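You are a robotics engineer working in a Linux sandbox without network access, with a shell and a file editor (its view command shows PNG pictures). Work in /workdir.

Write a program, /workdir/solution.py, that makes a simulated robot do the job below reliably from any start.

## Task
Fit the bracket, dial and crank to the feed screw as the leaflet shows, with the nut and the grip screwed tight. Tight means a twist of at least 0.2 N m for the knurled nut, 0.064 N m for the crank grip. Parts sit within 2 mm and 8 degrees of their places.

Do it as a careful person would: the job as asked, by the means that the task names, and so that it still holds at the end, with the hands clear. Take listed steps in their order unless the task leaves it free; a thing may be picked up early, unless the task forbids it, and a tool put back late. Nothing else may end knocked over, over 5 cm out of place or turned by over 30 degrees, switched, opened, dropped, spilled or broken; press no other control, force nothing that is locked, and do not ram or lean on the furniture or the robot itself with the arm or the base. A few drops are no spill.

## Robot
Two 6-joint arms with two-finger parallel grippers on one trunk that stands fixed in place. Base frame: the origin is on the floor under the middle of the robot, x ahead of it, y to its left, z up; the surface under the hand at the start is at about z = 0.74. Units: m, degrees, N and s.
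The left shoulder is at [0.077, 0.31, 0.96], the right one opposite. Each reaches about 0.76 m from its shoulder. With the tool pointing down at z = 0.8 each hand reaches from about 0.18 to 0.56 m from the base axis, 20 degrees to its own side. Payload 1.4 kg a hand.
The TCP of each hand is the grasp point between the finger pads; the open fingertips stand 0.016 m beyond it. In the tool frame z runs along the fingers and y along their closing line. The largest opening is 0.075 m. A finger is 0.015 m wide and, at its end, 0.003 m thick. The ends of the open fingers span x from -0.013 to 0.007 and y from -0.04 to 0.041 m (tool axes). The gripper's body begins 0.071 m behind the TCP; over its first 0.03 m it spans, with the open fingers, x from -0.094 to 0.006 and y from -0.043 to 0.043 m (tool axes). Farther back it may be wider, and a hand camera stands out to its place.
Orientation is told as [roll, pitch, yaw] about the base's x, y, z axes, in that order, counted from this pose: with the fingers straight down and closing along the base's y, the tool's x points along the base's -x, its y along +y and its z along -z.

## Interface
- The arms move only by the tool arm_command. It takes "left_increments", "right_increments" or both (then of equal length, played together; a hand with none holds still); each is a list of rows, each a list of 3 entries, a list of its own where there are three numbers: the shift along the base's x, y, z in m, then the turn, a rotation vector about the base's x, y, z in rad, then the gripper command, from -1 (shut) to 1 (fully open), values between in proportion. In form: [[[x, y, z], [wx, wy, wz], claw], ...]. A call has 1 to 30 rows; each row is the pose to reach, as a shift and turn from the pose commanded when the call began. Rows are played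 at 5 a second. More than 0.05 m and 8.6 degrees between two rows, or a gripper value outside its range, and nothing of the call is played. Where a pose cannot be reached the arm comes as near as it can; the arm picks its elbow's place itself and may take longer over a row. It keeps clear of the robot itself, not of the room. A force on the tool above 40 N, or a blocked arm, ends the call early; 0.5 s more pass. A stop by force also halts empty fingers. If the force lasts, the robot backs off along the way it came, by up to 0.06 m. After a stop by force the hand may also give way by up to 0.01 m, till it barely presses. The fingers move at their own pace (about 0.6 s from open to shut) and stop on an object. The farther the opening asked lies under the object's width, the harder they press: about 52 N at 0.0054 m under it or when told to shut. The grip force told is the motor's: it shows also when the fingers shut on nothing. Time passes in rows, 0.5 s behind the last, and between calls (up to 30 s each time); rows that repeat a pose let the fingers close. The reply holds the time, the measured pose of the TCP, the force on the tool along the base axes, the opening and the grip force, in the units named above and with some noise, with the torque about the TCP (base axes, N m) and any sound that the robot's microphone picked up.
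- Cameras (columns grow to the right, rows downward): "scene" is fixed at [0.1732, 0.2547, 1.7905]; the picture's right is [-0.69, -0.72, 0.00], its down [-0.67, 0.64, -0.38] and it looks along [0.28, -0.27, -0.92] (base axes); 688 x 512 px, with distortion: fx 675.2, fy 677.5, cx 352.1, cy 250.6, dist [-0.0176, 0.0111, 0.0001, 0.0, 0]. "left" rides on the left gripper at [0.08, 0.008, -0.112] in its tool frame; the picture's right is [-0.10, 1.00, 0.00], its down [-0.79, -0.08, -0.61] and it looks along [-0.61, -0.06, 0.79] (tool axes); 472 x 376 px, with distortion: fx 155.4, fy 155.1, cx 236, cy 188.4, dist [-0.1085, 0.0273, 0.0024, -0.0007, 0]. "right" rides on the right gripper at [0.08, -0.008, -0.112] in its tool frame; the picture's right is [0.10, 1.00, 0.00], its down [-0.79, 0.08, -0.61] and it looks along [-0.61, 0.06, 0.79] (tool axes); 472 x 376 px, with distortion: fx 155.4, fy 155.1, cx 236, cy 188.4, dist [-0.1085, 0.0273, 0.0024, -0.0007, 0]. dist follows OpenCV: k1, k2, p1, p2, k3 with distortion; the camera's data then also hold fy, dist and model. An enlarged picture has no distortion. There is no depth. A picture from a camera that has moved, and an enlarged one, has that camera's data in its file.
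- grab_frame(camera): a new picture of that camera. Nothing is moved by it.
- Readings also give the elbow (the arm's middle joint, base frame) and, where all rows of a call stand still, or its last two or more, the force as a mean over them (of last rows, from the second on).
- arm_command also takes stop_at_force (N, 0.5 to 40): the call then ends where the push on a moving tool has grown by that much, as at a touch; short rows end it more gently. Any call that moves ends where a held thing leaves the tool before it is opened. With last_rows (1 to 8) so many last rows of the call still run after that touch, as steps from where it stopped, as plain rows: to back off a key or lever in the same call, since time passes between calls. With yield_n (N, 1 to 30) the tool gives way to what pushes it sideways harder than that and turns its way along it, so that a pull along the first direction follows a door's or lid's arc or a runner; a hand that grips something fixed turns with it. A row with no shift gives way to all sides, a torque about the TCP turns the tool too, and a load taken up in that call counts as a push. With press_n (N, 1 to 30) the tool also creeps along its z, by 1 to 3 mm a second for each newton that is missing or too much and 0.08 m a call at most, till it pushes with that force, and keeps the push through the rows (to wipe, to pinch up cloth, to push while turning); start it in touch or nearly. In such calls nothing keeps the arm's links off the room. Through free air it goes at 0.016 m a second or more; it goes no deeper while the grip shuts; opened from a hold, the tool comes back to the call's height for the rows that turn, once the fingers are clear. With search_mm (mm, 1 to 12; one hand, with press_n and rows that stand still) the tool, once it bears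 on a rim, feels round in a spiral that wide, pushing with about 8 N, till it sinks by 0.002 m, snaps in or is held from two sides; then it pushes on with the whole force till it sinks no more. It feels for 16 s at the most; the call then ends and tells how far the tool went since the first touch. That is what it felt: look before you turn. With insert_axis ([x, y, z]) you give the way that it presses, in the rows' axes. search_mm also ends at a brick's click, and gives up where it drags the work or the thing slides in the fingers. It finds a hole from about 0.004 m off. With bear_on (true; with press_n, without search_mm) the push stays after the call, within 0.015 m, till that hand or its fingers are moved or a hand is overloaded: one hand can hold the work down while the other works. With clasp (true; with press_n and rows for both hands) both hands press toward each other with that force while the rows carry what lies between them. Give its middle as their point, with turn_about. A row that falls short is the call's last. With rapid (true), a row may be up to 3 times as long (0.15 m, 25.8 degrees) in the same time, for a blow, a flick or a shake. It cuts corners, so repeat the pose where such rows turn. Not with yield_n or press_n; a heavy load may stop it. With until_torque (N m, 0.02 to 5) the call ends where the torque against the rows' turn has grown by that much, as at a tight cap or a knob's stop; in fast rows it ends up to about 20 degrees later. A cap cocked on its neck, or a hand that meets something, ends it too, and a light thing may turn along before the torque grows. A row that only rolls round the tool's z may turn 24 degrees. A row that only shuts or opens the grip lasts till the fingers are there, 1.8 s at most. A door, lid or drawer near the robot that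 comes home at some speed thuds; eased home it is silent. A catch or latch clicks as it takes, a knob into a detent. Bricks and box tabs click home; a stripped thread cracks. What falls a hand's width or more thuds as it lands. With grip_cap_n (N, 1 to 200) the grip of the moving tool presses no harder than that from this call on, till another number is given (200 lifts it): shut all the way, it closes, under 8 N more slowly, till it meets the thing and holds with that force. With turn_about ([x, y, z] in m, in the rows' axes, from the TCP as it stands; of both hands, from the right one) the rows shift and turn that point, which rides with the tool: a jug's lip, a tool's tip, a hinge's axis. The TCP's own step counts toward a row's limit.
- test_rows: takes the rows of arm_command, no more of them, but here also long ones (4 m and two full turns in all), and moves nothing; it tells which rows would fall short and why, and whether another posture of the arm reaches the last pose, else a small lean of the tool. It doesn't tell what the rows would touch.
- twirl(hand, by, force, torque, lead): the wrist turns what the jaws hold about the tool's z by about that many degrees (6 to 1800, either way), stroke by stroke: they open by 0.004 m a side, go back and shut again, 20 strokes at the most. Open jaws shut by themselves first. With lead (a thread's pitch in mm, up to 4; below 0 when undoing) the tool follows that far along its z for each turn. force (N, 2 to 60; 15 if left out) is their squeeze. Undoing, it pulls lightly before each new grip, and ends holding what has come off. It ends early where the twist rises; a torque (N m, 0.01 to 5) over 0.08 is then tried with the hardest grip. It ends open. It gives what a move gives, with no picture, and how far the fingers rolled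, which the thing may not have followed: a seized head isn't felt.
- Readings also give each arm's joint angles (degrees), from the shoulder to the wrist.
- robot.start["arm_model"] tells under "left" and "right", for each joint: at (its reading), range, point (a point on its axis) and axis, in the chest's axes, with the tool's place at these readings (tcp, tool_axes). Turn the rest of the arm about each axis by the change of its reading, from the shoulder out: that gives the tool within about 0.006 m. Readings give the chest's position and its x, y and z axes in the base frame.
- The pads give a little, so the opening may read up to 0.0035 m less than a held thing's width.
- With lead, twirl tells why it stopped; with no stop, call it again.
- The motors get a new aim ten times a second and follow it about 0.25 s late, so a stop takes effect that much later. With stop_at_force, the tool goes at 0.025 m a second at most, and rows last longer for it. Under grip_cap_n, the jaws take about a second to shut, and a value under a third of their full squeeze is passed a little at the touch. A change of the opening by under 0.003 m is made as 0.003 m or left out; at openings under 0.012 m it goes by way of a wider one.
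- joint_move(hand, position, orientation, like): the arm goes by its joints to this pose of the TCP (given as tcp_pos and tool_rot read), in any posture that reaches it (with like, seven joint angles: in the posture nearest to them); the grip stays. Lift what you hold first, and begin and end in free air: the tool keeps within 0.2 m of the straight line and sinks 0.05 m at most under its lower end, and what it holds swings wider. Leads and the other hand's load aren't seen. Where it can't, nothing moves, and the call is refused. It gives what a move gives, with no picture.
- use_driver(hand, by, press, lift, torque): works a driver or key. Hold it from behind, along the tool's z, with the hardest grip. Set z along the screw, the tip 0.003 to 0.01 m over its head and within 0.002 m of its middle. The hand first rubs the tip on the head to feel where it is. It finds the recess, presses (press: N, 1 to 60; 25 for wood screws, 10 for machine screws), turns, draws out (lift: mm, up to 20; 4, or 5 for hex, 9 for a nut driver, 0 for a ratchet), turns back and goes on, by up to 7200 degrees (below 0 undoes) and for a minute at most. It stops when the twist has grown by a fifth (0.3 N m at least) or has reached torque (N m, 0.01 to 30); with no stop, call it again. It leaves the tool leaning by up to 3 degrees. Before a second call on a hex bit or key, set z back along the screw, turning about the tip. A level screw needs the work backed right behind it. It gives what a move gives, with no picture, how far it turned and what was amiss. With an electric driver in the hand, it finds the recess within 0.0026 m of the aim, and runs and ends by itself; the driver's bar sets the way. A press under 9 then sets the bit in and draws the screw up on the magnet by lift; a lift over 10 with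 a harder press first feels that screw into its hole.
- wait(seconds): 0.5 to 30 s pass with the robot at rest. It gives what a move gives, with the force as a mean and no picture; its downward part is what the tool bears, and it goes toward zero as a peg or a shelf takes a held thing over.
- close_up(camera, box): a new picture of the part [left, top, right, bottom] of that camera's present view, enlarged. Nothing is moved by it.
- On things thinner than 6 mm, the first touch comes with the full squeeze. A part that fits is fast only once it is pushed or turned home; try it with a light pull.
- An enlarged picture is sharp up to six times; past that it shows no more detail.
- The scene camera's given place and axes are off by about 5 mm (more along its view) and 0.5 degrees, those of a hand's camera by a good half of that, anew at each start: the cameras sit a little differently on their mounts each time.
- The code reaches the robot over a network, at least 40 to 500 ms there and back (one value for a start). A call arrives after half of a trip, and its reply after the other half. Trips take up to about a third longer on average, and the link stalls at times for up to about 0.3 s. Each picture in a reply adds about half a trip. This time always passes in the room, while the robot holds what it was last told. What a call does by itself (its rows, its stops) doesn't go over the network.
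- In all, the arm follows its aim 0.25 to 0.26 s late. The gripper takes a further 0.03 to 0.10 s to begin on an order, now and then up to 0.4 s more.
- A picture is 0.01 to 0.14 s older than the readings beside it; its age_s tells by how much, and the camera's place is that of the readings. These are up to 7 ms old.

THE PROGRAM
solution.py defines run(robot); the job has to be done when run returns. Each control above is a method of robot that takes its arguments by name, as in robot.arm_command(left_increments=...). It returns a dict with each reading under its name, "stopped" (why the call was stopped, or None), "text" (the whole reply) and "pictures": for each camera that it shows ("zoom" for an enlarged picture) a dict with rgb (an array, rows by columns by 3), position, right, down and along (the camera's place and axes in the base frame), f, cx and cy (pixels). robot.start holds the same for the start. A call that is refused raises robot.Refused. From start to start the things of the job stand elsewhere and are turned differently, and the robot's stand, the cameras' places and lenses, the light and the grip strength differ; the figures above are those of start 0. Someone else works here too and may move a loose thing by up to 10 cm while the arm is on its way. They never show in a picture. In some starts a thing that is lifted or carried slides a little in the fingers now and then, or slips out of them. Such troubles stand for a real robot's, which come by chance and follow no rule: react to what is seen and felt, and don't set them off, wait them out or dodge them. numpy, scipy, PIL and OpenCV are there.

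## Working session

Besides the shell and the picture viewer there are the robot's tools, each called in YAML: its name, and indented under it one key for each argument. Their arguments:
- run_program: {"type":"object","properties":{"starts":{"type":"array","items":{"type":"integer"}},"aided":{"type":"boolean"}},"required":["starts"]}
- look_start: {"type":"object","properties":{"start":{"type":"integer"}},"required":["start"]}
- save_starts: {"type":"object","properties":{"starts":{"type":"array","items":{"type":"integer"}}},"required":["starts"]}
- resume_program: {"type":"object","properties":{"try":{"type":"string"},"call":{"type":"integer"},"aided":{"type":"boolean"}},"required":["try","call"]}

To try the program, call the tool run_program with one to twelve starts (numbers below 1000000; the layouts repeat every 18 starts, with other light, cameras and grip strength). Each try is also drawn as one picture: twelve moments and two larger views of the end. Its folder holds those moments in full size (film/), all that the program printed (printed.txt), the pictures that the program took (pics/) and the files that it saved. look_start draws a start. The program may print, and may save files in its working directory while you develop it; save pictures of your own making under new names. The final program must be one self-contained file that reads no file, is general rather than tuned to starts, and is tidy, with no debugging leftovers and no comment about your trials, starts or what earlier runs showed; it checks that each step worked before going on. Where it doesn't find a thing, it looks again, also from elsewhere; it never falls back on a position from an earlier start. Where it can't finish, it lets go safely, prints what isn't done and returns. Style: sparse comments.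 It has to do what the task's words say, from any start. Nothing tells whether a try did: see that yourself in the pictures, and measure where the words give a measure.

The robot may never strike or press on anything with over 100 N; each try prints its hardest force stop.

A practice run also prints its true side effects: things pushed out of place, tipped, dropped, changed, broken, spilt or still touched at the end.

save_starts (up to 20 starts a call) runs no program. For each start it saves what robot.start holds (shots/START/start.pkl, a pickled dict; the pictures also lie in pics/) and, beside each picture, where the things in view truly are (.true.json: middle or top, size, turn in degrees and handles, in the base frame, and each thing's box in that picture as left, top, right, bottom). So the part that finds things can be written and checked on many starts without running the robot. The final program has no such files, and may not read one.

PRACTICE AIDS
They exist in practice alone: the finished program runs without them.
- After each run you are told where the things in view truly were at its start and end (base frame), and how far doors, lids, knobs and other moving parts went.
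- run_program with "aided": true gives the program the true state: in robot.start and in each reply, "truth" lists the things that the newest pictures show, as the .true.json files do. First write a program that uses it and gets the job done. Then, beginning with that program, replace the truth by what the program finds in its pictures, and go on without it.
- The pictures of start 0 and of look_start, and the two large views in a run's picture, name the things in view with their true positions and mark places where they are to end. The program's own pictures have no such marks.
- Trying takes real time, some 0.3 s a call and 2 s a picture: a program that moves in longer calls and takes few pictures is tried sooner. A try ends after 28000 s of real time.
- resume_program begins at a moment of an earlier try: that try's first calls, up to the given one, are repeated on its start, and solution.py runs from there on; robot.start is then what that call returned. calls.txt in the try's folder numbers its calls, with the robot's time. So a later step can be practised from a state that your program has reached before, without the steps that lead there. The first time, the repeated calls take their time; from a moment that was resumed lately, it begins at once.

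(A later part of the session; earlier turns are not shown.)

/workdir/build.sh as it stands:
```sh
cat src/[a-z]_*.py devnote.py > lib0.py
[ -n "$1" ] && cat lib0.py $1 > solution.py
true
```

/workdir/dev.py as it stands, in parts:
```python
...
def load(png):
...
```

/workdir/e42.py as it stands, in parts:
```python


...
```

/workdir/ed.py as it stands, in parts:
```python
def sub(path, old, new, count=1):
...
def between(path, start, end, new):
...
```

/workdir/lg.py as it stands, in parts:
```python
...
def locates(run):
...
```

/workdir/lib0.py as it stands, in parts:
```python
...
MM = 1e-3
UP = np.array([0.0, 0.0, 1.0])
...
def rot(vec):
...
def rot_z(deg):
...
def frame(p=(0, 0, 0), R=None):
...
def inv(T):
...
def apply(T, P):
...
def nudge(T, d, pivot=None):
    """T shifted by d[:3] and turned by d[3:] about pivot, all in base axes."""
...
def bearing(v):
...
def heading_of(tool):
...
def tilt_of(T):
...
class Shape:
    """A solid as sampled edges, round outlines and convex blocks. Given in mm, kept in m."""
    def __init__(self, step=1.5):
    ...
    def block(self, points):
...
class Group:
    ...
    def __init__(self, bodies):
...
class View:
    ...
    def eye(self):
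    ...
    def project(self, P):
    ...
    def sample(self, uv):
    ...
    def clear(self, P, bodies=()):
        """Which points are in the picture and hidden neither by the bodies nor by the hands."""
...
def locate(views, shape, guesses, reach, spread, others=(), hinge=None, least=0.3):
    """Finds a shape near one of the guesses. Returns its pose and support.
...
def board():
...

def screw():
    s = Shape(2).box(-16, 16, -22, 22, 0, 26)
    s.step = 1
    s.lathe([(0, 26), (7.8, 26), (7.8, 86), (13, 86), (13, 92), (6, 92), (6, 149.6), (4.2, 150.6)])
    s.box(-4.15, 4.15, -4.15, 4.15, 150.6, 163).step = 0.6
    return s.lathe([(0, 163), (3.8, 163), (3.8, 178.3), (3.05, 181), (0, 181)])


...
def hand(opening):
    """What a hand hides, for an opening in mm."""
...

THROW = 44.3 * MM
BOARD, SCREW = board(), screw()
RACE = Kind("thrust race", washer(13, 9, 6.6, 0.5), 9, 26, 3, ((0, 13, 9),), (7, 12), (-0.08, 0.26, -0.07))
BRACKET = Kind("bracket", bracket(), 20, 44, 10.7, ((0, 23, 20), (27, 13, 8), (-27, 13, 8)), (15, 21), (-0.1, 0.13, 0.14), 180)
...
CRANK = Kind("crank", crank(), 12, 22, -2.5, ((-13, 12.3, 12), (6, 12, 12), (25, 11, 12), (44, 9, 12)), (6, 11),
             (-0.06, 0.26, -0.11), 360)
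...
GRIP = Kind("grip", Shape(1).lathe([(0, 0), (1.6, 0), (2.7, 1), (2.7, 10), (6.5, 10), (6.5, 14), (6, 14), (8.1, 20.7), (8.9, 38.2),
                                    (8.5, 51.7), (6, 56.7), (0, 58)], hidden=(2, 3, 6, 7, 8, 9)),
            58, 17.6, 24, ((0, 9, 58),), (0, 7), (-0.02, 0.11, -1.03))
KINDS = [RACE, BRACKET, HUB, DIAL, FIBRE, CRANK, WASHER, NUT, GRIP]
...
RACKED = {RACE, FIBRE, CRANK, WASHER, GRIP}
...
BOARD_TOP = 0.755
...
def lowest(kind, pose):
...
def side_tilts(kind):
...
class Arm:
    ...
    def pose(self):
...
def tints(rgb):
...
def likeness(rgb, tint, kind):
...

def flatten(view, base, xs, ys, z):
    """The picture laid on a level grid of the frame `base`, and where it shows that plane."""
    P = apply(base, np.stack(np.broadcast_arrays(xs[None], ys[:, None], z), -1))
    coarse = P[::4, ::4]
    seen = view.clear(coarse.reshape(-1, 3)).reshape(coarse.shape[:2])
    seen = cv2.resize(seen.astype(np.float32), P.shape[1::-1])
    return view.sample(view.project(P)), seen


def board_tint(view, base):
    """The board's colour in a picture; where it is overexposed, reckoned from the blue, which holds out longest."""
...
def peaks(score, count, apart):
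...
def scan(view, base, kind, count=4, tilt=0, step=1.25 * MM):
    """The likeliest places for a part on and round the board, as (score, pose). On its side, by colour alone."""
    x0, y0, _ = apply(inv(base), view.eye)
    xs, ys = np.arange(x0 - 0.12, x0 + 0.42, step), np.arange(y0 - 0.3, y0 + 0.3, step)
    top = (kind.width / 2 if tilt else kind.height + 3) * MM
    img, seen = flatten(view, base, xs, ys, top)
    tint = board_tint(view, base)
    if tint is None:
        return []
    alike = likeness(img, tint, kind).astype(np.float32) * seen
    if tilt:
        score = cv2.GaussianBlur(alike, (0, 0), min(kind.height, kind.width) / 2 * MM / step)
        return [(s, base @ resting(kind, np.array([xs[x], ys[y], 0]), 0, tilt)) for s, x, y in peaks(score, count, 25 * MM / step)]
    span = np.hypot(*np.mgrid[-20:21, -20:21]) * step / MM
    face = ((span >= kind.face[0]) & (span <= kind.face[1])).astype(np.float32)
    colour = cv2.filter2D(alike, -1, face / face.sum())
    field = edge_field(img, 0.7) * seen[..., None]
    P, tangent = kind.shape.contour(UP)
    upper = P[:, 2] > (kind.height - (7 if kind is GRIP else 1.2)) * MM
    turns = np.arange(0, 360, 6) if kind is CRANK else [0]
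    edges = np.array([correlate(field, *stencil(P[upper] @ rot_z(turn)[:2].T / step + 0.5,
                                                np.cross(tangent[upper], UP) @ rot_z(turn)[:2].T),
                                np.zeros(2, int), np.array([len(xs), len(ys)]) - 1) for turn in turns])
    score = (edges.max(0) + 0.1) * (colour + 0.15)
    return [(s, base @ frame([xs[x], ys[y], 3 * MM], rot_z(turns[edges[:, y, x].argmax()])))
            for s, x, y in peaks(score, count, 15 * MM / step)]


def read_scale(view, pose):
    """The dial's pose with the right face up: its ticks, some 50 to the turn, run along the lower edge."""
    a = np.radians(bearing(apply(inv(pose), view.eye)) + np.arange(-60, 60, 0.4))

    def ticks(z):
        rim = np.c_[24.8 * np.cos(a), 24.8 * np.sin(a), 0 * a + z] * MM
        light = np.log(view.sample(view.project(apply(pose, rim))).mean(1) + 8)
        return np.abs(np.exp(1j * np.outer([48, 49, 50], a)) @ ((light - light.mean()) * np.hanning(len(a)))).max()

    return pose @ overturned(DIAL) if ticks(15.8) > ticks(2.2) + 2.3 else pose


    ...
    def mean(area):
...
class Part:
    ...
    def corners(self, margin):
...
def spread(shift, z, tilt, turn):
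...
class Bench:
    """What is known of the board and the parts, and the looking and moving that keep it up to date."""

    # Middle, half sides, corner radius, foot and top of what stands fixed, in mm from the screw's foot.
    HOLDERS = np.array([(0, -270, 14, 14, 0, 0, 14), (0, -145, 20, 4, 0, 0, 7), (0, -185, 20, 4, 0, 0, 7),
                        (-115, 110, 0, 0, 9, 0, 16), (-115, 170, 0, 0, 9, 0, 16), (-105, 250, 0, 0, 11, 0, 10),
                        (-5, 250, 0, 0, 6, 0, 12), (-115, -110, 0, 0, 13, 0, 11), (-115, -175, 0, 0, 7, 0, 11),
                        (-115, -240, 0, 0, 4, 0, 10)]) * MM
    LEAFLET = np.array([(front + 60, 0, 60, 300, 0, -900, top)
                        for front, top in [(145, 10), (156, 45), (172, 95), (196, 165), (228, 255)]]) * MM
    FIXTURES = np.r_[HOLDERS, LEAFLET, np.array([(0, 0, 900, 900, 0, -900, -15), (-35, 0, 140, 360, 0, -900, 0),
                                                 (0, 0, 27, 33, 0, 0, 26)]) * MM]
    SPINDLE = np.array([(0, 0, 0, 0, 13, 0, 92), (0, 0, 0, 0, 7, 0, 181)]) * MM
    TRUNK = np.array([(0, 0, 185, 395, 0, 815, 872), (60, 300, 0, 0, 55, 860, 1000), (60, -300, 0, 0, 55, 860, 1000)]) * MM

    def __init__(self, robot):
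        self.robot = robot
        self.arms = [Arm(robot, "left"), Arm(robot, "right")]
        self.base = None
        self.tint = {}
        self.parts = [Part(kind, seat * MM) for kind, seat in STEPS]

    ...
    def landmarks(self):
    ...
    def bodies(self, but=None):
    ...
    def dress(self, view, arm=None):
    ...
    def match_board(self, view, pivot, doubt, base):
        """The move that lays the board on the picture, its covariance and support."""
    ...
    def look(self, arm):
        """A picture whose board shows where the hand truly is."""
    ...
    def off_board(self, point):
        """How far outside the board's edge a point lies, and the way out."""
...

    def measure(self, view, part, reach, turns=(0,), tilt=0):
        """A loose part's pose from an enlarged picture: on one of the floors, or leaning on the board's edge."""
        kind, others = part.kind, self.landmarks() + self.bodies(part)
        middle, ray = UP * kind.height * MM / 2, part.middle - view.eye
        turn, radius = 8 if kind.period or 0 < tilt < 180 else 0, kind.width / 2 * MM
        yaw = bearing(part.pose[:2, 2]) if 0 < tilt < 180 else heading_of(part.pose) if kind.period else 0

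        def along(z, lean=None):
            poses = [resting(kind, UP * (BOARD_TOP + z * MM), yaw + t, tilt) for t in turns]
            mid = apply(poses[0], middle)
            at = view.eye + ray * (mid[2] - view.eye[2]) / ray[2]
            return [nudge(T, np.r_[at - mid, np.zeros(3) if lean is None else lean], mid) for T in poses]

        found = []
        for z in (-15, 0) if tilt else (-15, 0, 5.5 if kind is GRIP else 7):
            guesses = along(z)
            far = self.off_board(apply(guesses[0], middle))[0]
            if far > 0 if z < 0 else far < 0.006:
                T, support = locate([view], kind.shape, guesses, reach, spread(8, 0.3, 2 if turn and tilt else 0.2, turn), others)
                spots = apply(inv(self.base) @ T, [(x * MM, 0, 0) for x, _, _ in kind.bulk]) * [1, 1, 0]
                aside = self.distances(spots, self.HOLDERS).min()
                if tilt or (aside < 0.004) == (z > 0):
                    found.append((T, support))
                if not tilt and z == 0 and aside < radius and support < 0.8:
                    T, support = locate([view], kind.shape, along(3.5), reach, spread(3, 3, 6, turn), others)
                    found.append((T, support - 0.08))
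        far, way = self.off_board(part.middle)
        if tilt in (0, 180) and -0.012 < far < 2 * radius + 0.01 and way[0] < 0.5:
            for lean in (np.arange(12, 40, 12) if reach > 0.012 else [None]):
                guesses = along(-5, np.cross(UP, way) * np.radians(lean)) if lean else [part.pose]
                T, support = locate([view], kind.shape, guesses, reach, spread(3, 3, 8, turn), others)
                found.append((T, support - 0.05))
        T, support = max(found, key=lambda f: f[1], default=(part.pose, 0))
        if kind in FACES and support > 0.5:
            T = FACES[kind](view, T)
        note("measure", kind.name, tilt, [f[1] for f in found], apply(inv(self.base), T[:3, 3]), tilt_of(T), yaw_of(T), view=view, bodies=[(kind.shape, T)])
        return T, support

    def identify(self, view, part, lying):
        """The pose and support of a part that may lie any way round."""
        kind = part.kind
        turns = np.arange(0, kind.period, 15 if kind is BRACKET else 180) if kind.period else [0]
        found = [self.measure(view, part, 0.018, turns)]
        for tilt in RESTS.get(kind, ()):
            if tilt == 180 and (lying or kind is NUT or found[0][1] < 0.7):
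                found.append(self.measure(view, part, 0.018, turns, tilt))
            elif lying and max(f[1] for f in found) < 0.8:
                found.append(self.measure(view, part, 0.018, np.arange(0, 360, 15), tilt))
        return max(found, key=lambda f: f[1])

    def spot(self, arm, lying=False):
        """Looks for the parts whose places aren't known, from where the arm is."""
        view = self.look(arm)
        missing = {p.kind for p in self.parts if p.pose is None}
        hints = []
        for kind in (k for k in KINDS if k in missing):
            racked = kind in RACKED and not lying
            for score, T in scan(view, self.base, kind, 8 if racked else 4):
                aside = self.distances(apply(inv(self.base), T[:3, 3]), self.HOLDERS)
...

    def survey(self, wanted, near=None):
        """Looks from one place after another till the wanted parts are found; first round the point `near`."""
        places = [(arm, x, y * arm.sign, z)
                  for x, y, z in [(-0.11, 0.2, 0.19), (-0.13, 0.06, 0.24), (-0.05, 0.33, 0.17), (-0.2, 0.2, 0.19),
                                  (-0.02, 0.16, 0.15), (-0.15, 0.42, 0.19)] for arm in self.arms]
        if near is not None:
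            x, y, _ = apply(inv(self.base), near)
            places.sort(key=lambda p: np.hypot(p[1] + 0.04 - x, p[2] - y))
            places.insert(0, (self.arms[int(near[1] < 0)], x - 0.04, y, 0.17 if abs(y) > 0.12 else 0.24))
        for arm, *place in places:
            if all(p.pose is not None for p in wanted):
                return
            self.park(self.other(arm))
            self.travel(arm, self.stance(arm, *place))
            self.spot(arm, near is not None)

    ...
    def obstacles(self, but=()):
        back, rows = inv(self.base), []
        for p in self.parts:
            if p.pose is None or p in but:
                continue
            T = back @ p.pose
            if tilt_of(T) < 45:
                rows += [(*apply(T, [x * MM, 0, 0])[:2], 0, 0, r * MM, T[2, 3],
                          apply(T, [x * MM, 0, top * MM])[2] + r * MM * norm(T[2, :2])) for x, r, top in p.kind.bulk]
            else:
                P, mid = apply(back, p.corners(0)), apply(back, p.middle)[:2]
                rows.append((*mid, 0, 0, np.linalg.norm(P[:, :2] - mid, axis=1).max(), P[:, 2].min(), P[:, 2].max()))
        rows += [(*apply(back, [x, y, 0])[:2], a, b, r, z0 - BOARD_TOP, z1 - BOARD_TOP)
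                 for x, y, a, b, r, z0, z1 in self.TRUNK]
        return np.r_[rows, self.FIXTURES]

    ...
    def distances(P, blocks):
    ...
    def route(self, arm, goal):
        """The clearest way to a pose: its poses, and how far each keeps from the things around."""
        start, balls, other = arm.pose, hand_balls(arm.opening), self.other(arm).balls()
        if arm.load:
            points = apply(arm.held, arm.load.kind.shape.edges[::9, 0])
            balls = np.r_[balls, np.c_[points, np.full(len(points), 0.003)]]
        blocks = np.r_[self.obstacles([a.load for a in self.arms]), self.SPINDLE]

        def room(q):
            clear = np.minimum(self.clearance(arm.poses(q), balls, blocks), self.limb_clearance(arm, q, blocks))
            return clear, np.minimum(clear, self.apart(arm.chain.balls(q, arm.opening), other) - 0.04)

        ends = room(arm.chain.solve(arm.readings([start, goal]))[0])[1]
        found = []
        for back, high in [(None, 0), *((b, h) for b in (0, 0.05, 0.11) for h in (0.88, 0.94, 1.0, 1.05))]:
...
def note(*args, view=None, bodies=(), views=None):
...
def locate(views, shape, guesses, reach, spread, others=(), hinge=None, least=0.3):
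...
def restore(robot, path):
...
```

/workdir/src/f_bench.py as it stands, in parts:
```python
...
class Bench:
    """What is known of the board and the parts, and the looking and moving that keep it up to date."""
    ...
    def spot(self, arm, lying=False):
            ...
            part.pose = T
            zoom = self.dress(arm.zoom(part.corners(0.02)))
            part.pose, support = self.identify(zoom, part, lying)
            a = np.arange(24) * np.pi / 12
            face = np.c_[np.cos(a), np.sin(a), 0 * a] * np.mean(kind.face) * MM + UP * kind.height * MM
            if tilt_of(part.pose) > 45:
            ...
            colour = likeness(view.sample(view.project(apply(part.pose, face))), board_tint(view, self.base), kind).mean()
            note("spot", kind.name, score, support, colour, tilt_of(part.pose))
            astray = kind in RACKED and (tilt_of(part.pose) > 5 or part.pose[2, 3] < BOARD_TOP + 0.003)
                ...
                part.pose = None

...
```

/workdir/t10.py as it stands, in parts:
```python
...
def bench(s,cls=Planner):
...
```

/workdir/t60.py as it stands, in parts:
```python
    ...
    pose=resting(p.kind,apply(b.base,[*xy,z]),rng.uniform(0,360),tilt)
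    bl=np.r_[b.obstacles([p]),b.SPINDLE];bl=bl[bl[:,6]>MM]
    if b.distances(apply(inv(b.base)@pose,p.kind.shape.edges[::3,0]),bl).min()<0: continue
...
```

View /workdir/m.png

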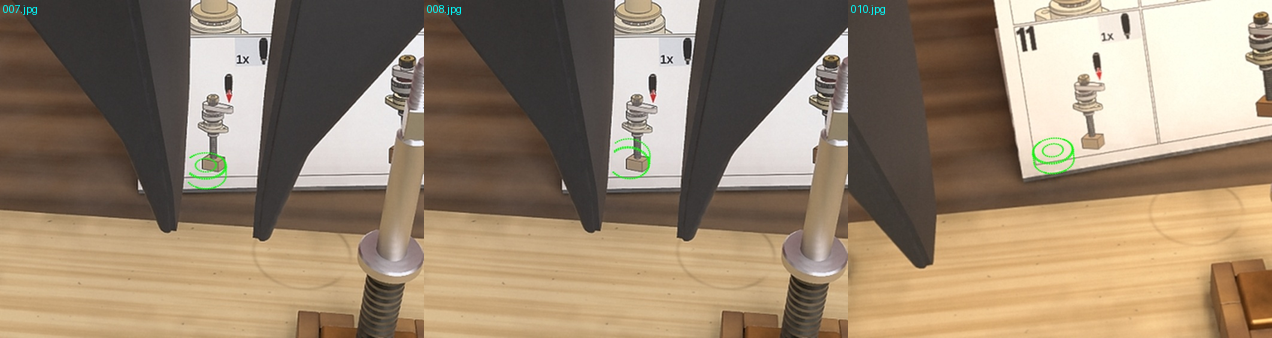

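```bash
cd /workdir && grep "look\|travel" runs/059_start111/notes.txt | cut -c1-110 | head -14; ls runs/059_start111/pics | head -30 | tr '\n' ' '; n=$(grep "look" runs/059_start111/notes.txt | sed -n '2,7p' | sed 's/.*#//'); python mont.py m.png 3 0.7 $(for i in $n; do printf "runs/059_start111/dbg/%03d.jpg " $i; done)
```

```text
1s travel right [409.2 22.3 815.4] [140.6 30.4 30.4]
1s look right 0.581 [-0.3 -2.3 -2.2 -0.5 0.4 -0.3] #1
1s travel right [525.4 -84.4 973.5] [35.0 17.7 17.7]
1s travel left [290.0 430.0 1030.0] [140.7 140.7 140.7]
1s travel right [400.9 -24.4 995.0] [122.2 117.2 129.2]
1s look right 0.699 [-0.4 -0.8 -1.2 -0.1 0.0 0.0] #6
2s travel right [290.0 -430.0 1030.0] [119.1 110.6 140.7]
2s travel left [377.6 -3.2 995.0] [145.1 140.4 140.4]
2s look left 0.667 [0.2 -0.7 0.4 0.1 0.1 0.0] #9
2s travel left [513.5 110.8 925.0] [126.6 98.9 124.9]
2s look left 0.693 [-1.5 -0.1 -0.5 0.1 -0.0 -0.0] #14
3s travel left [507.2 78.3 905.0] [108.5 89.5 89.5]
3s look left 0.645 [-0.5 -1.1 -0.3 0.0 0.2 -0.0] #15
3s travel left [416.4 116.4 945.0] [92.7 92.7 143.8]
048_zoom.json 048_zoom.png 053_right.json 053_right.png 054_zoom.json 054_zoom.png 063_zoom.json 063_zoom.png 066_zoom.json 066_zoom.png 070_zoom.json 070_zoom.png 078_right.json 078_right.png 079_zoom.json 079_zoom.png 083_left.json 083_left.png 084_zoom.json 084_zoom.png 085_zoom.json 085_zoom.png 088_left.json 088_left.png 090_left.json 090_left.png 091_zoom.json 091_zoom.png 094_left.json 094_left.png 
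```

View /workdir/m.png

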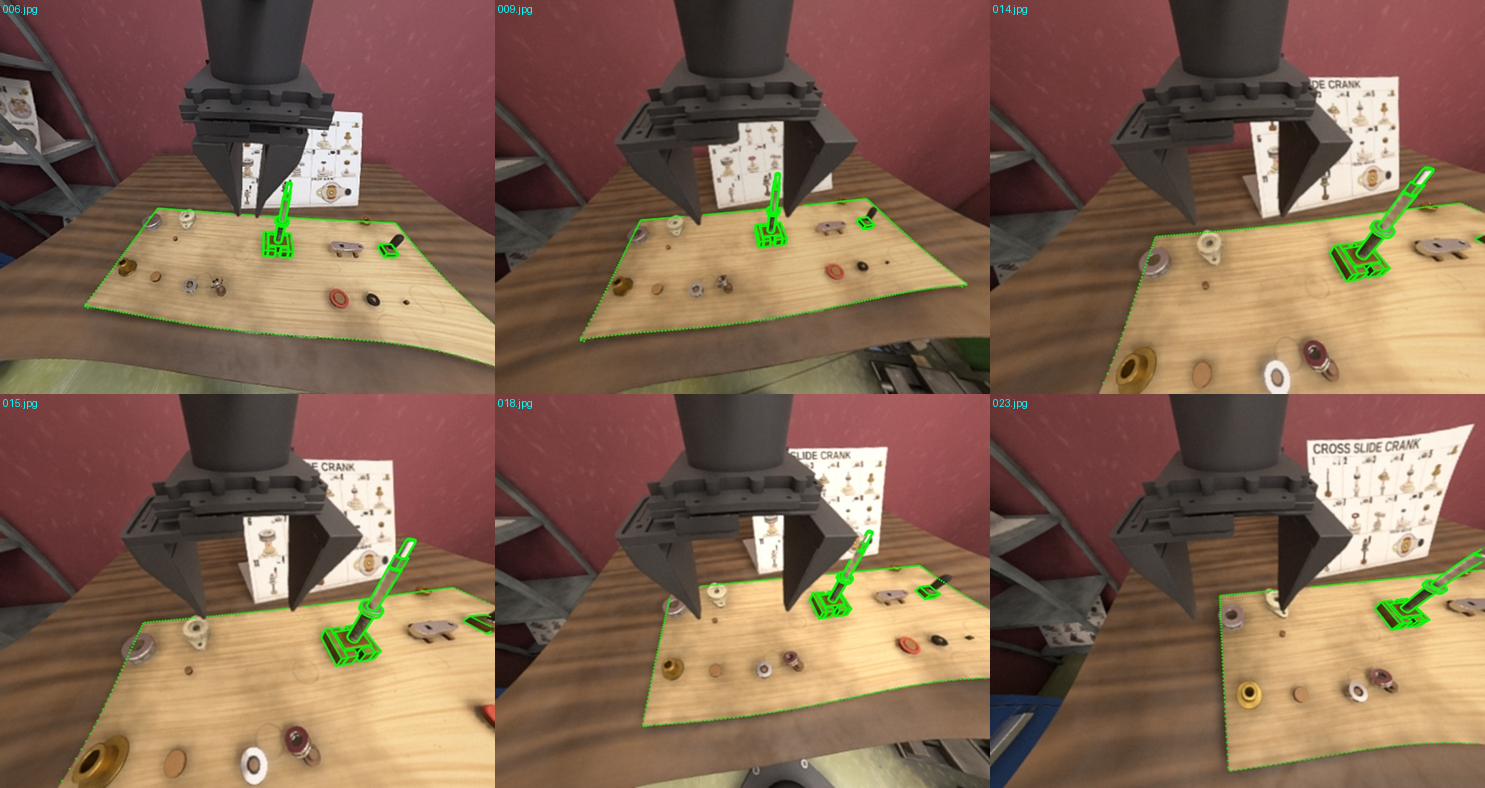

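```bash
cd /workdir && grep -n "^def locate" -A32 src/a_geom.py; grep -n "    def clear" -A22 src/a_geom.py; grep -n "    def block" -A22 src/a_geom.py
```

```text
402:def locate(views, shape, guesses, reach, spread, others=(), hinge=None, least=0.3):
403-    """Finds a shape near one of the guesses. Returns its pose and support.
404-
405-    hinge: a turn, as a rotation vector, that it may have made beyond the spread;
406-    least: the share of its contour that has to be in sight for full support."""
407-    search = np.minimum(spread, [0.5 * MM] * 3 + [0.15] * 3)
408-    cov = np.diag(np.square(spread) + 1e-14)
409-    if hinge is not None:
410-        cov[3:, 3:] += np.outer(hinge, hinge)
411-        search[3:] = np.maximum(search[3:], np.minimum(np.abs(hinge), 0.15))
412-    found = []
413-    for leads in [views, *([v] for v in views if len(views) > 1)]:
414-        T = match(leads, shape, guesses, reach, spread, others)
415-        move, _, support = fit(views, [(shape, T)], T[:3, 3], cov, others, 9, search, 1.3, 40)
416-        T = move @ T
417-        shown = max(len(v.contour(shape, T, others)[0]) / len(shape.contour(apply(inv(T), v.eye))[0]) for v in views)
418-        found.append((T, support * min(1, shown / least)))
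419-        if found[-1][1] > 0.78:
420-            break
421-    return max(found, key=lambda f: f[1] + 0.04 * (f is found[0]))
422-
423-
424-def seek(view, bodies, pivot, cov, others=(), count=3):
425-    """A random search for moves, within cov, that bring the bodies near the picture's edges."""
426-    P, tangent = (np.concatenate(a) for a in zip(*(view.contour(*b, [*bodies, *others]) for b in bodies)))
427-    if len(P) < 20:
428-        return
429-    every = len(P) // 250 + 1
430-    P, tangent = P[::every], tangent[::every]
431-    uv, n = view.normals(P, tangent)
432-    J = np.stack([view.jacobian(P, np.tile(e, (len(P), 1)), pivot) for e in np.eye(2)], 1) @ np.linalg.cholesky(cov)
433-    wanted = np.c_[n[:, 0] ** 2 - n[:, 1] ** 2, 2 * n[:, 0] * n[:, 1]]
434-    size = np.sqrt(np.median((J ** 2).sum((1, 2))))
286:    def clear(self, P, bodies=()):
287-        """Which points are in the picture and hidden neither by the bodies nor by the hands."""
288-        ok = self.inside(self.project(P))
289-        for shape, T in [*bodies, *self.covers]:
290-            back = inv(T)
291-            idx = np.flatnonzero(ok)
292-            ok[idx] = ~shape.hides(apply(back, self.eye), apply(back, P[idx]))
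293-        return ok
294-
295-    def contour(self, shape, T, bodies=()):
296-        P, tangent = shape.contour(apply(inv(T), self.eye))
297-        P, tangent = apply(T, P), tangent @ T[:3, :3].T
298-        ok = self.clear(P, [(shape, T), *(b for b in bodies if b[0] is not shape or b[1] is not T)])
299-        return P[ok], tangent[ok]
300-
301-    def normals(self, P, tangent):
302-        uv = self.project(P)
303-        t = unit(self.project(P + tangent * 1e-4) - uv)
304-        return uv, np.c_[-t[:, 1], t[:, 0]]
305-
306-    def slopes(self, uv, n, reach, along=1.0):
307-        """Edge strength at whole steps from -reach to reach along the normals."""
308-        steps = np.arange(-reach - 1, reach + 2)[None, :, None]
122:    def block(self, points):
123-        points = np.asarray(points, float) * MM
124-        planes = np.unique(ConvexHull(points).equations.round(7), axis=0)
125-        mid = (points.max(0) + points.min(0)) / 2
126-        self.blocks.append((planes, mid, np.linalg.norm(points - mid, axis=1).max()))
127-        return self
128-
129-    def lathe(self, profile, at=(0, 0), hidden=(), solid=True):
130-        """profile: (r, z) going out along the bottom, up the outside and in along the top."""
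131-        prof = np.array(profile, float)
132-        d = unit(np.diff(prof, axis=0))
133-        normals = np.c_[d[:, 1], -d[:, 0]]
134-        for i in range(1, len(prof) - 1):
135-            r, z = prof[i]
136-            if i in hidden:
137-                continue
138-            n = max(12, round(2 * np.pi * r / self.step))
139-            a = (np.arange(n) + 0.5) * 2 * np.pi / n
140-            out = np.c_[np.cos(a), np.sin(a), 0 * a]
141-            n1, n2 = (out * m[0] + UP * m[1] for m in normals[i - 1:i + 1])
142-            self._add(out * r + [*at, z], np.cross(UP, out), n1, n2, normals[i - 1] @ normals[i] < 0.9)
143-        ring = np.arange(16) * np.pi / 8
144-        for a, b, m in zip(prof[:-1], prof[1:], normals):
```

```bash
cd /workdir && python - <<'E'
from ed import *
f='src/f_bench.py'
between(f,"    # Middle, half sides, corner radius","    def __init__(self, robot):\n        self.robot = robot\n        self.arms","")
s=open(f).read().replace("self.HOLDERS","HOLDERS").replace("self.FIXTURES","FIXTURES").replace("self.SPINDLE","SPINDLE").replace("self.TRUNK","TRUNK").replace("        self.tint = {}\n","");open(f,'w').write(s)
for g in ('g_plan','h_work','i_job'):
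    p=f'src/{g}.py';s=open(p).read().replace("self.SPINDLE","SPINDLE");open(p,'w').write(s)
s=open('t60.py').read().replace("b.SPINDLE","SPINDLE");open('t60.py','w').write(s)
c='src/c_parts.py'
sub(c,'''def screw():''','''def rack():
    """What the holders hide."""
    s, a = Shape(), (np.arange(12) + 0.5) * np.pi / 6
    out = np.c_[np.cos(a), np.sin(a)]
    for x, y, *half, radius, foot, top in HOLDERS / MM:
        s.block([(*p, z) for p in np.sign(out) * half + out * (radius + 2) + [x, y] for z in (foot - 1, top + 1)])
    return s


def screw():''')
sub(c,'''THROW = 44.3 * MM
BOARD, SCREW = board(), screw()
''','''# What stands fixed: middle, half sides, corner radius, foot and top, from the screw's foot (the trunk: from the floor).
HOLDERS = np.array([(0, -270, 14, 14, 0, 0, 14), (0, -145, 20, 4, 0, 0, 7), (0, -185, 20, 4, 0, 0, 7),
                    (-115, 110, 0, 0, 9, 0, 16), (-115, 170, 0, 0, 9, 0, 16), (-105, 250, 0, 0, 11, 0, 10),
                    (-5, 250, 0, 0, 6, 0, 12), (-115, -110, 0, 0, 13, 0, 11), (-115, -175, 0, 0, 7, 0, 11),
                    (-115, -240, 0, 0, 4, 0, 10)]) * MM
LEAFLET = np.array([(front + 60, 0, 60, 300, 0, -900, top)
                    for front, top in [(145, 10), (156, 45), (172, 95), (196, 165), (228, 255)]]) * MM
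FIXTURES = np.r_[HOLDERS, LEAFLET, np.array([(0, 0, 900, 900, 0, -900, -15), (-35, 0, 140, 360, 0, -900, 0),
                                             (0, 0, 27, 33, 0, 0, 26)]) * MM]
SPINDLE = np.array([(0, 0, 0, 0, 13, 0, 92), (0, 0, 0, 0, 7, 0, 181)]) * MM
TRUNK = np.array([(0, 0, 185, 395, 0, 815, 872), (60, 300, 0, 0, 55, 860, 1000), (60, -300, 0, 0, 55, 860, 1000)]) * MM

THROW = 44.3 * MM
BOARD, SCREW, RACK = board(), screw(), rack()
''')
e='src/e_scan.py'
sub(e,"def flatten(view, base, xs, ys, z):","def flatten(view, base, xs, ys, z, bodies=()):")
sub(e,"view.clear(coarse.reshape(-1, 3))","view.clear(coarse.reshape(-1, 3), bodies)")
sub(e,'''def read_scale(''','''def blots(view, base, known, step=1.25 * MM):
    """The points of the board that something other than the known bodies hides, as (score, point)."""
    xs, ys = np.arange(-0.172, 0.103, step), np.arange(-0.357, 0.358, step)
    img, seen = flatten(view, base, xs, ys, MM, [(RACK, base), *known])
    around = cv2.medianBlur(img.clip(0, 255).astype(np.uint8), 81).astype(np.float32)
    odd = 1 - np.exp(-0.5 * (((tints(img) - tints(around)) / [0.1, 0.1, 0.3]) ** 2).sum(-1))
    score = cv2.GaussianBlur((odd * seen).astype(np.float32), (0, 0), 6 * MM / step)
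    return [(s, apply(base, [xs[x], ys[y], MM])) for s, x, y in peaks(score, 3, 30 * MM / step) if s > 0.4]


def read_scale(''')
between(f,"    def measure(self, view","        T, support = max(found, key=lambda f: f[1], default","""    def measure(self, view, part, reach, turns=(0,), tilt=0):
        \"\"\"A loose part's pose from an enlarged picture: flat on one of the floors, or leaning on something.\"\"\"
        kind, others = part.kind, self.landmarks() + self.bodies(part)
        middle, turn = UP * kind.height * MM / 2, 8 if kind.period or 0 < tilt < 180 else 0
        yaw = bearing(part.pose[:2, 2]) if 0 < tilt < 180 else heading_of(part.pose) if kind.period else 0
        flat = [frame(part.middle, rot_z(yaw + t) @ rot([0, np.radians(tilt), 0])) @ frame(-middle) for t in turns]

        def settled(poses, floor):
            rays = [apply(T, middle) - view.eye for T in poses]
            return [frame(ray * (BOARD_TOP + floor * MM - lowest(kind, T)) / ray[2]) @ T for T, ray in zip(poses, rays)]

        def leaning(poses, ways, leans, floor):
            poses = [nudge(T, np.r_[0, 0, 0, np.cross(UP, way) * np.radians(lean)], apply(T, middle))
                     for T, way, lean in product(poses, ways, leans)]
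            T, support = locate([view], kind.shape, settled(poses, floor), reach, spread(3, 2, 8, turn), others)
            return T, support - 0.05

        found = []
        for floor in (-15, 0) if tilt else (-15, 0, 5.5 if kind is GRIP else 7):
            guesses = settled(flat, floor)
            far = self.off_board(apply(guesses[0], middle))[0]
            if far > 0 if floor < 0 else far < 0.006:
                T, support = locate([view], kind.shape, guesses, reach, spread(8, 0.3, 2 if turn and tilt else 0.2, turn), others)
                spots = apply(inv(self.base) @ T, [(x * MM, 0, 0) for x, _, _ in kind.bulk]) * [1, 1, 0]
                if tilt or (self.distances(spots, HOLDERS).min() < 0.004) == (floor > 0):
                    found.append((T, support))
                props = self.obstacles([part])
                near = self.distances(apply(inv(self.base) @ T, kind.shape.edges[::5, 0]), props[props[:, 6] > MM]).min() < 0.008
                if floor == 0 and near and support < 0.8 and reach > 0.012:
                    found.append(leaning([T], [rot_z(a)[0] for a in range(0, 360, 45)], (8, 20, 31, 42), 0))
        far, way = self.off_board(part.middle)
        if reach <= 0.012 and abs(tilt_of(part.pose) - tilt) > 3:
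            found.append(leaning([part.pose], [UP], [0], -15 * (lowest(kind, part.pose) < BOARD_TOP - 0.007)))
        elif -0.012 < far < max(kind.width, kind.height) * MM + 0.01 and way[0] < 0.5:
            found.append(leaning(flat, [way], (12, 24, 36), -15))
""")
between(f,"    def spot(self, arm, lying=False):","    def survey(","""    def hints(self, view, kind, fallen):
        \"\"\"Poses at which a part may be, as (score, pose, whether its colour has to match).\"\"\"
        racked, found = kind in RACKED and not fallen, []
        for score, T in scan(view, self.base, kind, 8 if racked else 4):
            aside = self.distances(apply(inv(self.base), T[:3, 3]), HOLDERS)
            if score > 0.15 and aside < 0.012 if racked else score > (0.15 if fallen else 0.25):
                found.append((score * (0.6 if kind in (GRIP, CRANK) else 1), T, True))
        if fallen:
            for tilt in side_tilts(kind):
                found += [(score * 0.6, T, True) for score, T in scan(view, self.base, kind, 3, tilt) if score > 0.15]
            # A bright part that leans mirrors the room, and shows only as a blot on the board.
            for score, point in blots(view, self.base, self.landmarks() + self.bodies()):
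                ray = point - view.eye
                found.append((score * 0.5, frame(point + ray * 0.008 / ray[2] - UP * kind.height * MM / 2), False))
        return found

    def spot(self, arm, fallen=False):
        \"\"\"Looks for the parts whose places aren't known, from where the arm is.\"\"\"
        view = self.look(arm)
        missing = {p.kind for p in self.parts if p.pose is None}
        hints = [(*hint, kind) for kind in KINDS if kind in missing for hint in self.hints(view, kind, fallen)]
        for score, T, by_colour, kind in sorted(hints, key=lambda h: -h[0]):
            part = next((p for p in self.parts if p.kind is kind and p.pose is None), None)
            ray = apply(T, UP * kind.height * MM * (1 if by_colour and tilt_of(T) < 45 else 0.5)) - view.eye
            floor = view.eye + ray * (BOARD_TOP + MM - view.eye[2]) / ray[2]
            if part is None or not self.on_bench(T[:3, 3]) or not view.clear(floor[None], self.landmarks() + self.bodies())[0]:
                continue
            part.pose = T
            zoom = self.dress(arm.zoom(part.corners(0.02)))
            part.pose, support = self.identify(zoom, part, fallen)
            a = np.arange(24) * np.pi / 12
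            face = np.c_[np.cos(a), np.sin(a), 0 * a] * np.mean(kind.face) * MM + UP * kind.height * MM
            if tilt_of(part.pose) > 45:
                face = (face - UP * kind.height * MM / 2) * [1, 1, 0] + UP * kind.height * MM / 2
            colour = likeness(view.sample(view.project(apply(part.pose, face))), board_tint(view, self.base), kind).mean()
            note("spot", kind.name, score, by_colour, support, colour, tilt_of(part.pose))
            astray = kind in RACKED and (tilt_of(part.pose) > 5 or part.pose[2, 3] < BOARD_TOP + 0.003) and not fallen
            alike = colour > (0.1 if support < 0.8 else 0.03) or not by_colour
            if support < 0.66 - 0.12 * colour * fallen or astray or not alike or not self.on_bench(part.middle):
                part.pose = None

""")
sub(f,'''    def measure(self, view''','''    def on_bench(self, point):
        """Whether a point lies between the table's front and the leaflet."""
        return -0.3 < apply(inv(self.base), point)[0] < 0.14

    def measure(self, view''')
s=open(f).read();a=s.index("    def identify");b=s.index("    def hints");s=s[:a]+s[a:b].replace("lying","fallen")+s[b:];open(f,'w').write(s)
E
sh build.sh; cat > t62.py <<'E'
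from dev import *
import lib0
run=sys.argv[1];job=restore(None,f'runs/{run}/state_{sys.argv[2]}.pkl');job.parts[int(sys.argv[3])].pose=None
base=job.base
for png in sorted(glob.glob(f'runs/{run}/pics/*_left.png')+glob.glob(f'runs/{run}/pics/*_right.png'))[1:9]:
    v=load(png);arm=job.arms['right' in png];v.T=v.read
    tool=v.read@inv(arm.camera)
    v.covers=[(hand(75),tool),(hand(20),tool)]
    move,cov,sup=job.match_board(v,tool[:3,3],np.diag(spread(8,8,3,3)**2),base)
    v.T=inv(move)@v.T;v.covers=[(s,inv(move)@T) for s,T in v.covers]
    print(png[-13:],round(sup,2),[(round(float(s),2),(apply(inv(base),p)[:2]*1e3).round().tolist()) for s,p in blots(v,base,job.landmarks()+job.bodies())])
E
python t62.py 059_start111 p0_2 0
```

```text
078_right.png 0.71 [(0.53, [79.0, 15.0]), (0.44, [89.0, -256.0]), (0.43, [-94.0, 125.0])]
/083_left.png 0.7 [(0.58, [-93.0, 120.0]), (0.49, [73.0, -77.0]), (0.45, [89.0, -256.0])]
/088_left.png 0.69 [(0.86, [-98.0, 123.0]), (0.53, [93.0, -248.0]), (0.47, [8.0, -227.0])]
/090_left.png 0.64 [(0.85, [-98.0, 123.0]), (0.45, [93.0, -248.0]), (0.45, [11.0, -227.0])]
/094_left.png 0.61 [(0.92, [62.0, 3.0]), (0.86, [38.0, 39.0]), (0.84, [-97.0, 123.0])]
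/099_left.png 0.61 [(0.85, [-98.0, 123.0]), (0.63, [36.0, -178.0])]
/105_left.png 0.7 [(0.59, [-93.0, 122.0]), (0.47, [69.0, -73.0]), (0.45, [88.0, -257.0])]
/110_left.png 0.67 [(0.85, [-98.0, 123.0]), (0.49, [93.0, -248.0]), (0.44, [9.0, -227.0])]
```

```bash
cd /workdir && python - <<'E'
from ed import *
f='src/f_bench.py'
sub(f,"as (score, pose, whether its colour has to match).","as (score, pose).")
sub(f,"else 1), T, True))","else 1), T))")
sub(f,"[(score * 0.6, T, True) for","[(score * 0.6, T) for")
sub(f," / 2), False))"," / 2)))")
sub(f,"            # A bright part that leans mirrors the room, and shows only as a blot on the board.\n","")
sub(f,"for score, T, by_colour, kind in","for score, T, kind in")
sub(f,"(1 if by_colour and tilt_of(T) < 45 else 0.5)","(0.5 if fallen else 1)")
sub(f,"score, by_colour, support","score, support")
sub(f,'''            alike = colour > (0.1 if support < 0.8 else 0.03) or not by_colour
''','''            # A bright part that leans mirrors the room, so its colour tells nothing.
            alike = colour > (0.1 if support < 0.8 else 0.03) or fallen and 8 < tilt_of(part.pose) < 172
''')
E
sh build.sh; cat > t63.py <<'E'
# replay the leaning bracket views through the new measure
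from lg import *
class Rb: pass
for run in sys.argv[1:] if (sys:=__import__('sys')) else 0:
    rb=Rb();rb.start=pickle.load(open('shots/0/start.pkl','rb'));b=Bench(rb);done=set()
    for L in locates(run):
        if L['name']!='bracket' or 'measure' not in L['fn'] or L['uids'][0] in done or not 12<tilt_of(L['T'])<45 or L['support']<.6: continue
        done.add(L['uids'][0]);v=L['views']()[0];b.base=next(T for n,T in L['othern'] if n=='BOARD');p=b.parts[1]
        mid=apply(L['T'],[0,0,.01]);p.pose=frame(mid+[.004,-.003,-.01]) if L['reach']>.012 else L['guesses'][0]
        T,s=b.identify(v,p,False) if L['reach']>.012 else b.measure(v,p,.012)
        print(run,L['cnt'],L['reach'],f"old {L['support']-.05:.2f} new {s:.2f}",np.round(np.r_[(apply(T,[0,0,.01])-mid)*1e3,tilt_of(T),tilt_of(L['T']),(lowest(BRACKET,T)-.755)*1e3],1),np.round((mid-b.base[:3,3])*1e3,1))
E
python t63.py 053_start100 053_start125 049_start106 049_start100 044_start118 | grep -v "s measure"; grep -m1 "TRUE screw bracket" runs/053_start100/notes.txt; python - <<'E'
from t10 import *
for s in (10,16,17):
    b=bench(s);p=b.parts[1];print(s,(p.middle-b.base[:3,3])*1e3,tilt_of(p.pose),(lowest(BRACKET,p.pose)-.755)*1e3)
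E
```

```text
053_start100 8 0.018 old 0.75 new 0.68 [  0.5  -3.7  -5.7  28.6  32.2 -17.5] [-184.9   18.3    8. ]
053_start100 40 0.012 old 0.70 new 0.50 [  1.7   4.1  -1.8  30.6  32.1 -15.7] [-185.1   18.8    6.4]
053_start125 7 0.018 old 0.78 new 0.71 [  0.   -2.3  -3.2  14.1  16.4 -16.6] [-190.8   -2.4    5.7]
053_start125 38 0.012 old 0.67 new 0.74 [  0.3   1.1  -0.4  16.1  15.9 -14.5] [-191.7   -0.9    6.4]
049_start106 8 0.018 old 0.69 new 0.74 [  0.   -0.2  -0.8  23.6  20.5 -15.4] [-190.2  133.9    4.7]
049_start106 52 0.012 old 0.73 new 0.76 [  0.3   0.7  -0.2  24.1  24.1 -14.1] [-190.4  135.6    5.5]
044_start118 8 0.018 old 0.56 new 0.73 [  1.4  -4.   -5.4  28.9  26.3 -17.3] [-186.    18.6    7.9]
044_start118 44 0.012 old 0.79 new 0.58 [  0.8   3.8  -1.7  31.1  32.2 -16.2] [-184.7   19.3    5.9]
10s    TRUE screw bracket [-2.0 -5.0 208.0] foot/top [197.0 219.0] tilt 1 yaw 90.0
10 [-185.   20.    6.] 31.99999999999999 -14.634761869928514
16 [-189.  135.    4.] 23.999999999999975 -14.884738249013708
17 [-191.   -3.    6.] 17.000000000000007 -14.978912018154267
```

```bash
cd /workdir && python - <<'E'
from ed import *
f='src/f_bench.py'
sub(f,'''            T, support = locate([view], kind.shape, settled(poses, floor), reach, spread(3, 2, 8, turn), others)
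            return T, support - 0.05
''','''            poses = settled(poses, floor)
            for within in (reach, 0.002, 0.002):
                T, support = locate([view], kind.shape, poses, within, spread(3, 3, 8, turn), others)
                found.append((T, support - 0.05))
                poses = [settled([T], floor + d)[0] for d in np.arange(-4.5, 5, 1.5)]
''')
sub(f,"found.append(leaning([T], [rot_z(a)[0] for a in range(0, 360, 45)], (8, 20, 31, 42), 0))","try_leaning([T], [rot_z(a)[0] for a in range(0, 360, 45)], (8, 20, 31, 42), 0)")
sub(f,"found.append(leaning([part.pose], [UP], [0], -15 * (lowest(kind, part.pose) < BOARD_TOP - 0.007)))","try_leaning([part.pose], [UP], [0], -15 * (lowest(kind, part.pose) < BOARD_TOP - 0.007))")
sub(f,"found.append(leaning(flat, [way], (12, 24, 36), -15))","try_leaning(flat, [way], (10, 18, 26, 34), -15)")
sub(f,"def leaning(","def try_leaning(")
sub(f,"        found = []\n        for floor in","        for floor in")
sub(f,"        kind, others = part.kind, self.landmarks() + self.bodies(part)\n        middle, turn","        kind, others, found = part.kind, self.landmarks() + self.bodies(part), []\n        middle, turn")
E
sh build.sh; python t63.py 053_start100 053_start125 049_start106 049_start100 044_start118 | grep -v "s measure"
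```

```text
053_start100 8 0.018 old 0.75 new 0.76 [  0.3  -2.5  -3.5  31.7  32.2 -16. ] [-184.9   18.3    8. ]
053_start100 40 0.012 old 0.70 new 0.47 [  2.    4.9  -2.2  31.2  32.1 -16.3] [-185.1   18.8    6.4]
053_start125 7 0.018 old 0.78 new 0.79 [  0.    0.2   0.3  16.7  16.4 -14.8] [-190.8   -2.4    5.7]
053_start125 38 0.012 old 0.67 new 0.76 [  0.4   2.1  -0.8  16.3  15.9 -14.9] [-191.7   -0.9    6.4]
049_start106 8 0.018 old 0.69 new 0.75 [  0.   -0.2  -0.8  23.4  20.5 -15.4] [-190.2  133.9    4.7]
049_start106 52 0.012 old 0.73 new 0.75 [  0.2   0.5  -0.2  24.1  24.1 -14. ] [-190.4  135.6    5.5]
044_start118 8 0.018 old 0.56 new 0.81 [  1.2  -2.7  -3.4  31.5  26.3 -16. ] [-186.    18.6    7.9]
044_start118 44 0.012 old 0.79 new 0.81 [  0.3   1.   -0.3  32.2  32.2 -15. ] [-184.7   19.3    5.9]
```

```bash
cd /workdir && python - <<'E'
from ed import *
f='src/f_bench.py'
between(f,'''            poses = settled(poses, floor)
''','''        for floor in (-15, 0) if tilt''','''            rough, _ = locate([view], kind.shape, settled(poses, floor), reach, spread(3, 3, 8, turn), others)
            for rise in (-3, -1.5, 0, 1.5, 3):
                T, support = locate([view], kind.shape, settled([rough], floor + rise), 0.002, spread(3, 2, 5, turn), others)
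                found.append((T, support - 0.05))

''')
E
sh build.sh; time python t63.py 053_start100 053_start125 049_start106 049_start100 044_start118 | grep -v "s measure"
```

```text
053_start100 8 0.018 old 0.75 new 0.78 [  0.   -0.4  -0.6  31.7  32.2 -13.2] [-184.9   18.3    8. ]
053_start100 40 0.012 old 0.70 new 0.75 [  0.5   1.2  -0.3  31.9  32.1 -14.5] [-185.1   18.8    6.4]
053_start125 7 0.018 old 0.78 new 0.79 [  0.   -0.7  -1.1  16.4  16.4 -16. ] [-190.8   -2.4    5.7]
053_start125 38 0.012 old 0.67 new 0.76 [  0.5   2.1  -0.8  16.3  15.9 -14.9] [-191.7   -0.9    6.4]
049_start106 8 0.018 old 0.69 new 0.78 [ -0.1   0.2   0.9  22.9  20.5 -13.3] [-190.2  133.9    4.7]
049_start106 52 0.012 old 0.73 new 0.73 [ -0.   -0.    0.   24.1  24.1 -13.9] [-190.4  135.6    5.5]
044_start118 8 0.018 old 0.56 new 0.81 [  1.1  -2.5  -3.1  31.3  26.3 -15.7] [-186.    18.6    7.9]
044_start118 44 0.012 old 0.79 new 0.82 [  0.1   0.5  -0.1  32.2  32.2 -14.9] [-184.7   19.3    5.9]
real	0m4.063s
user	0m3.710s
sys	0m0.091s
```

```bash
cd /workdir && sh build.sh e42.py; tail -4 e42.py | cut -c1-100
```

```text
        job.assemble()
    MAXT[0] = 24
    sabotage(job, [(RACE, "travel", .5), (BRACKET, "travel", .5), (RACE, "travel", .8), (HUB, "trave
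    until(lambda: job.parts[8].pose is not None and job.threaded(job.parts[8]) and not any(a.load fo
```

resume_program:
  try: "053_start111"
  call: 39
  aided: true

```text
start 111: the program crashed; ended at 664 s after 415 calls; force stops 0; side effects: crank race on the floor; picture: runs/060_start111/film.png
truly, at the start (base frame, m): thrust race middle [0.415, 0.025, 0.766], turned -90.0 degrees; thrust race middle [0.415, 0.085, 0.766], turned -90.0 degrees; screw bracket middle [0.596, 0.159, 0.765], turned 15.0 degrees; dial hub middle [0.435, 0.239, 0.768], turned -86.0 degrees; graduated dial middle [0.569, 0.253, 0.764], turned 137.0 degrees; fibre washer middle [0.415, -0.195, 0.764], turned -90.0 degrees; crank arm middle [0.53, -0.249, 0.768], turned -90.0 degrees; black washer middle [0.415, -0.26, 0.764], turned -90.0 degrees; knurled nut middle [0.627, -0.343, 0.763], turned -45.0 degrees; crank grip middle [0.53, -0.355, 0.788], turned -90.0 degrees
truly, at the end (base frame, m): screw bracket middle [0.529, -0.085, 0.866], turned -89.0 degrees; dial hub middle [0.435, 0.239, 0.768], turned -86.0 degrees; graduated dial middle [0.569, 0.253, 0.764], turned 137.0 degrees; fibre washer middle [0.415, -0.195, 0.764], turned -90.0 degrees; crank arm middle [0.53, -0.249, 0.768], turned -90.0 degrees; black washer middle [0.415, -0.26, 0.764], turned -90.0 degrees; knurled nut middle [0.627, -0.343, 0.763], turned -45.0 degrees; crank grip middle [0.53, -0.355, 0.788], turned -90.0 degrees; feed screw middle [0.53, -0.085, 0.845], turned -90.0 degrees; feed screw board middle [0.495, -0.085, 0.758], turned -90.0 degrees; leaflet middle [0.793, -0.151, 0.873], turned -83.0 degrees
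Traceback (most recent call last):
  File "solution.py", line 2531, in run
    until(lambda: job.parts[8].pose is not None and job.threaded(job.parts[8]) and not any(a.load for a in job.arms))
    ~~~~~^^^^^^^^^^^^^^^^^^^^^^^^^^^^^^^^^^^^^^^^^^^^^^^^^^^^^^^^^^^^^^^^^^^^^^^^^^^^^^^^^^^^^^^^^^^^^^^^^^^^^^^^^^^^
  File "solution.py", line 2528, in until
    job.assemble()
    ~~~~~~~~~~~~^^
  File "solution.py", line 2316, in assemble
    raise trouble or Trouble(f"the {part.kind.name} doesn't sit in its place")
  File "solution.py", line 2327, in assemble
    self.advance(part)
    ~~~~~~~~~~~~^^^^^^
  File "solution.py", line 2263, in advance
    plan = self.choose(part)
  File "solution.py", line 1617, in choose
    raise Trouble(f"no hand can take the {kind.name} where it lies")
<run_path>.Trouble: no hand can take the thrust race where it lies
```

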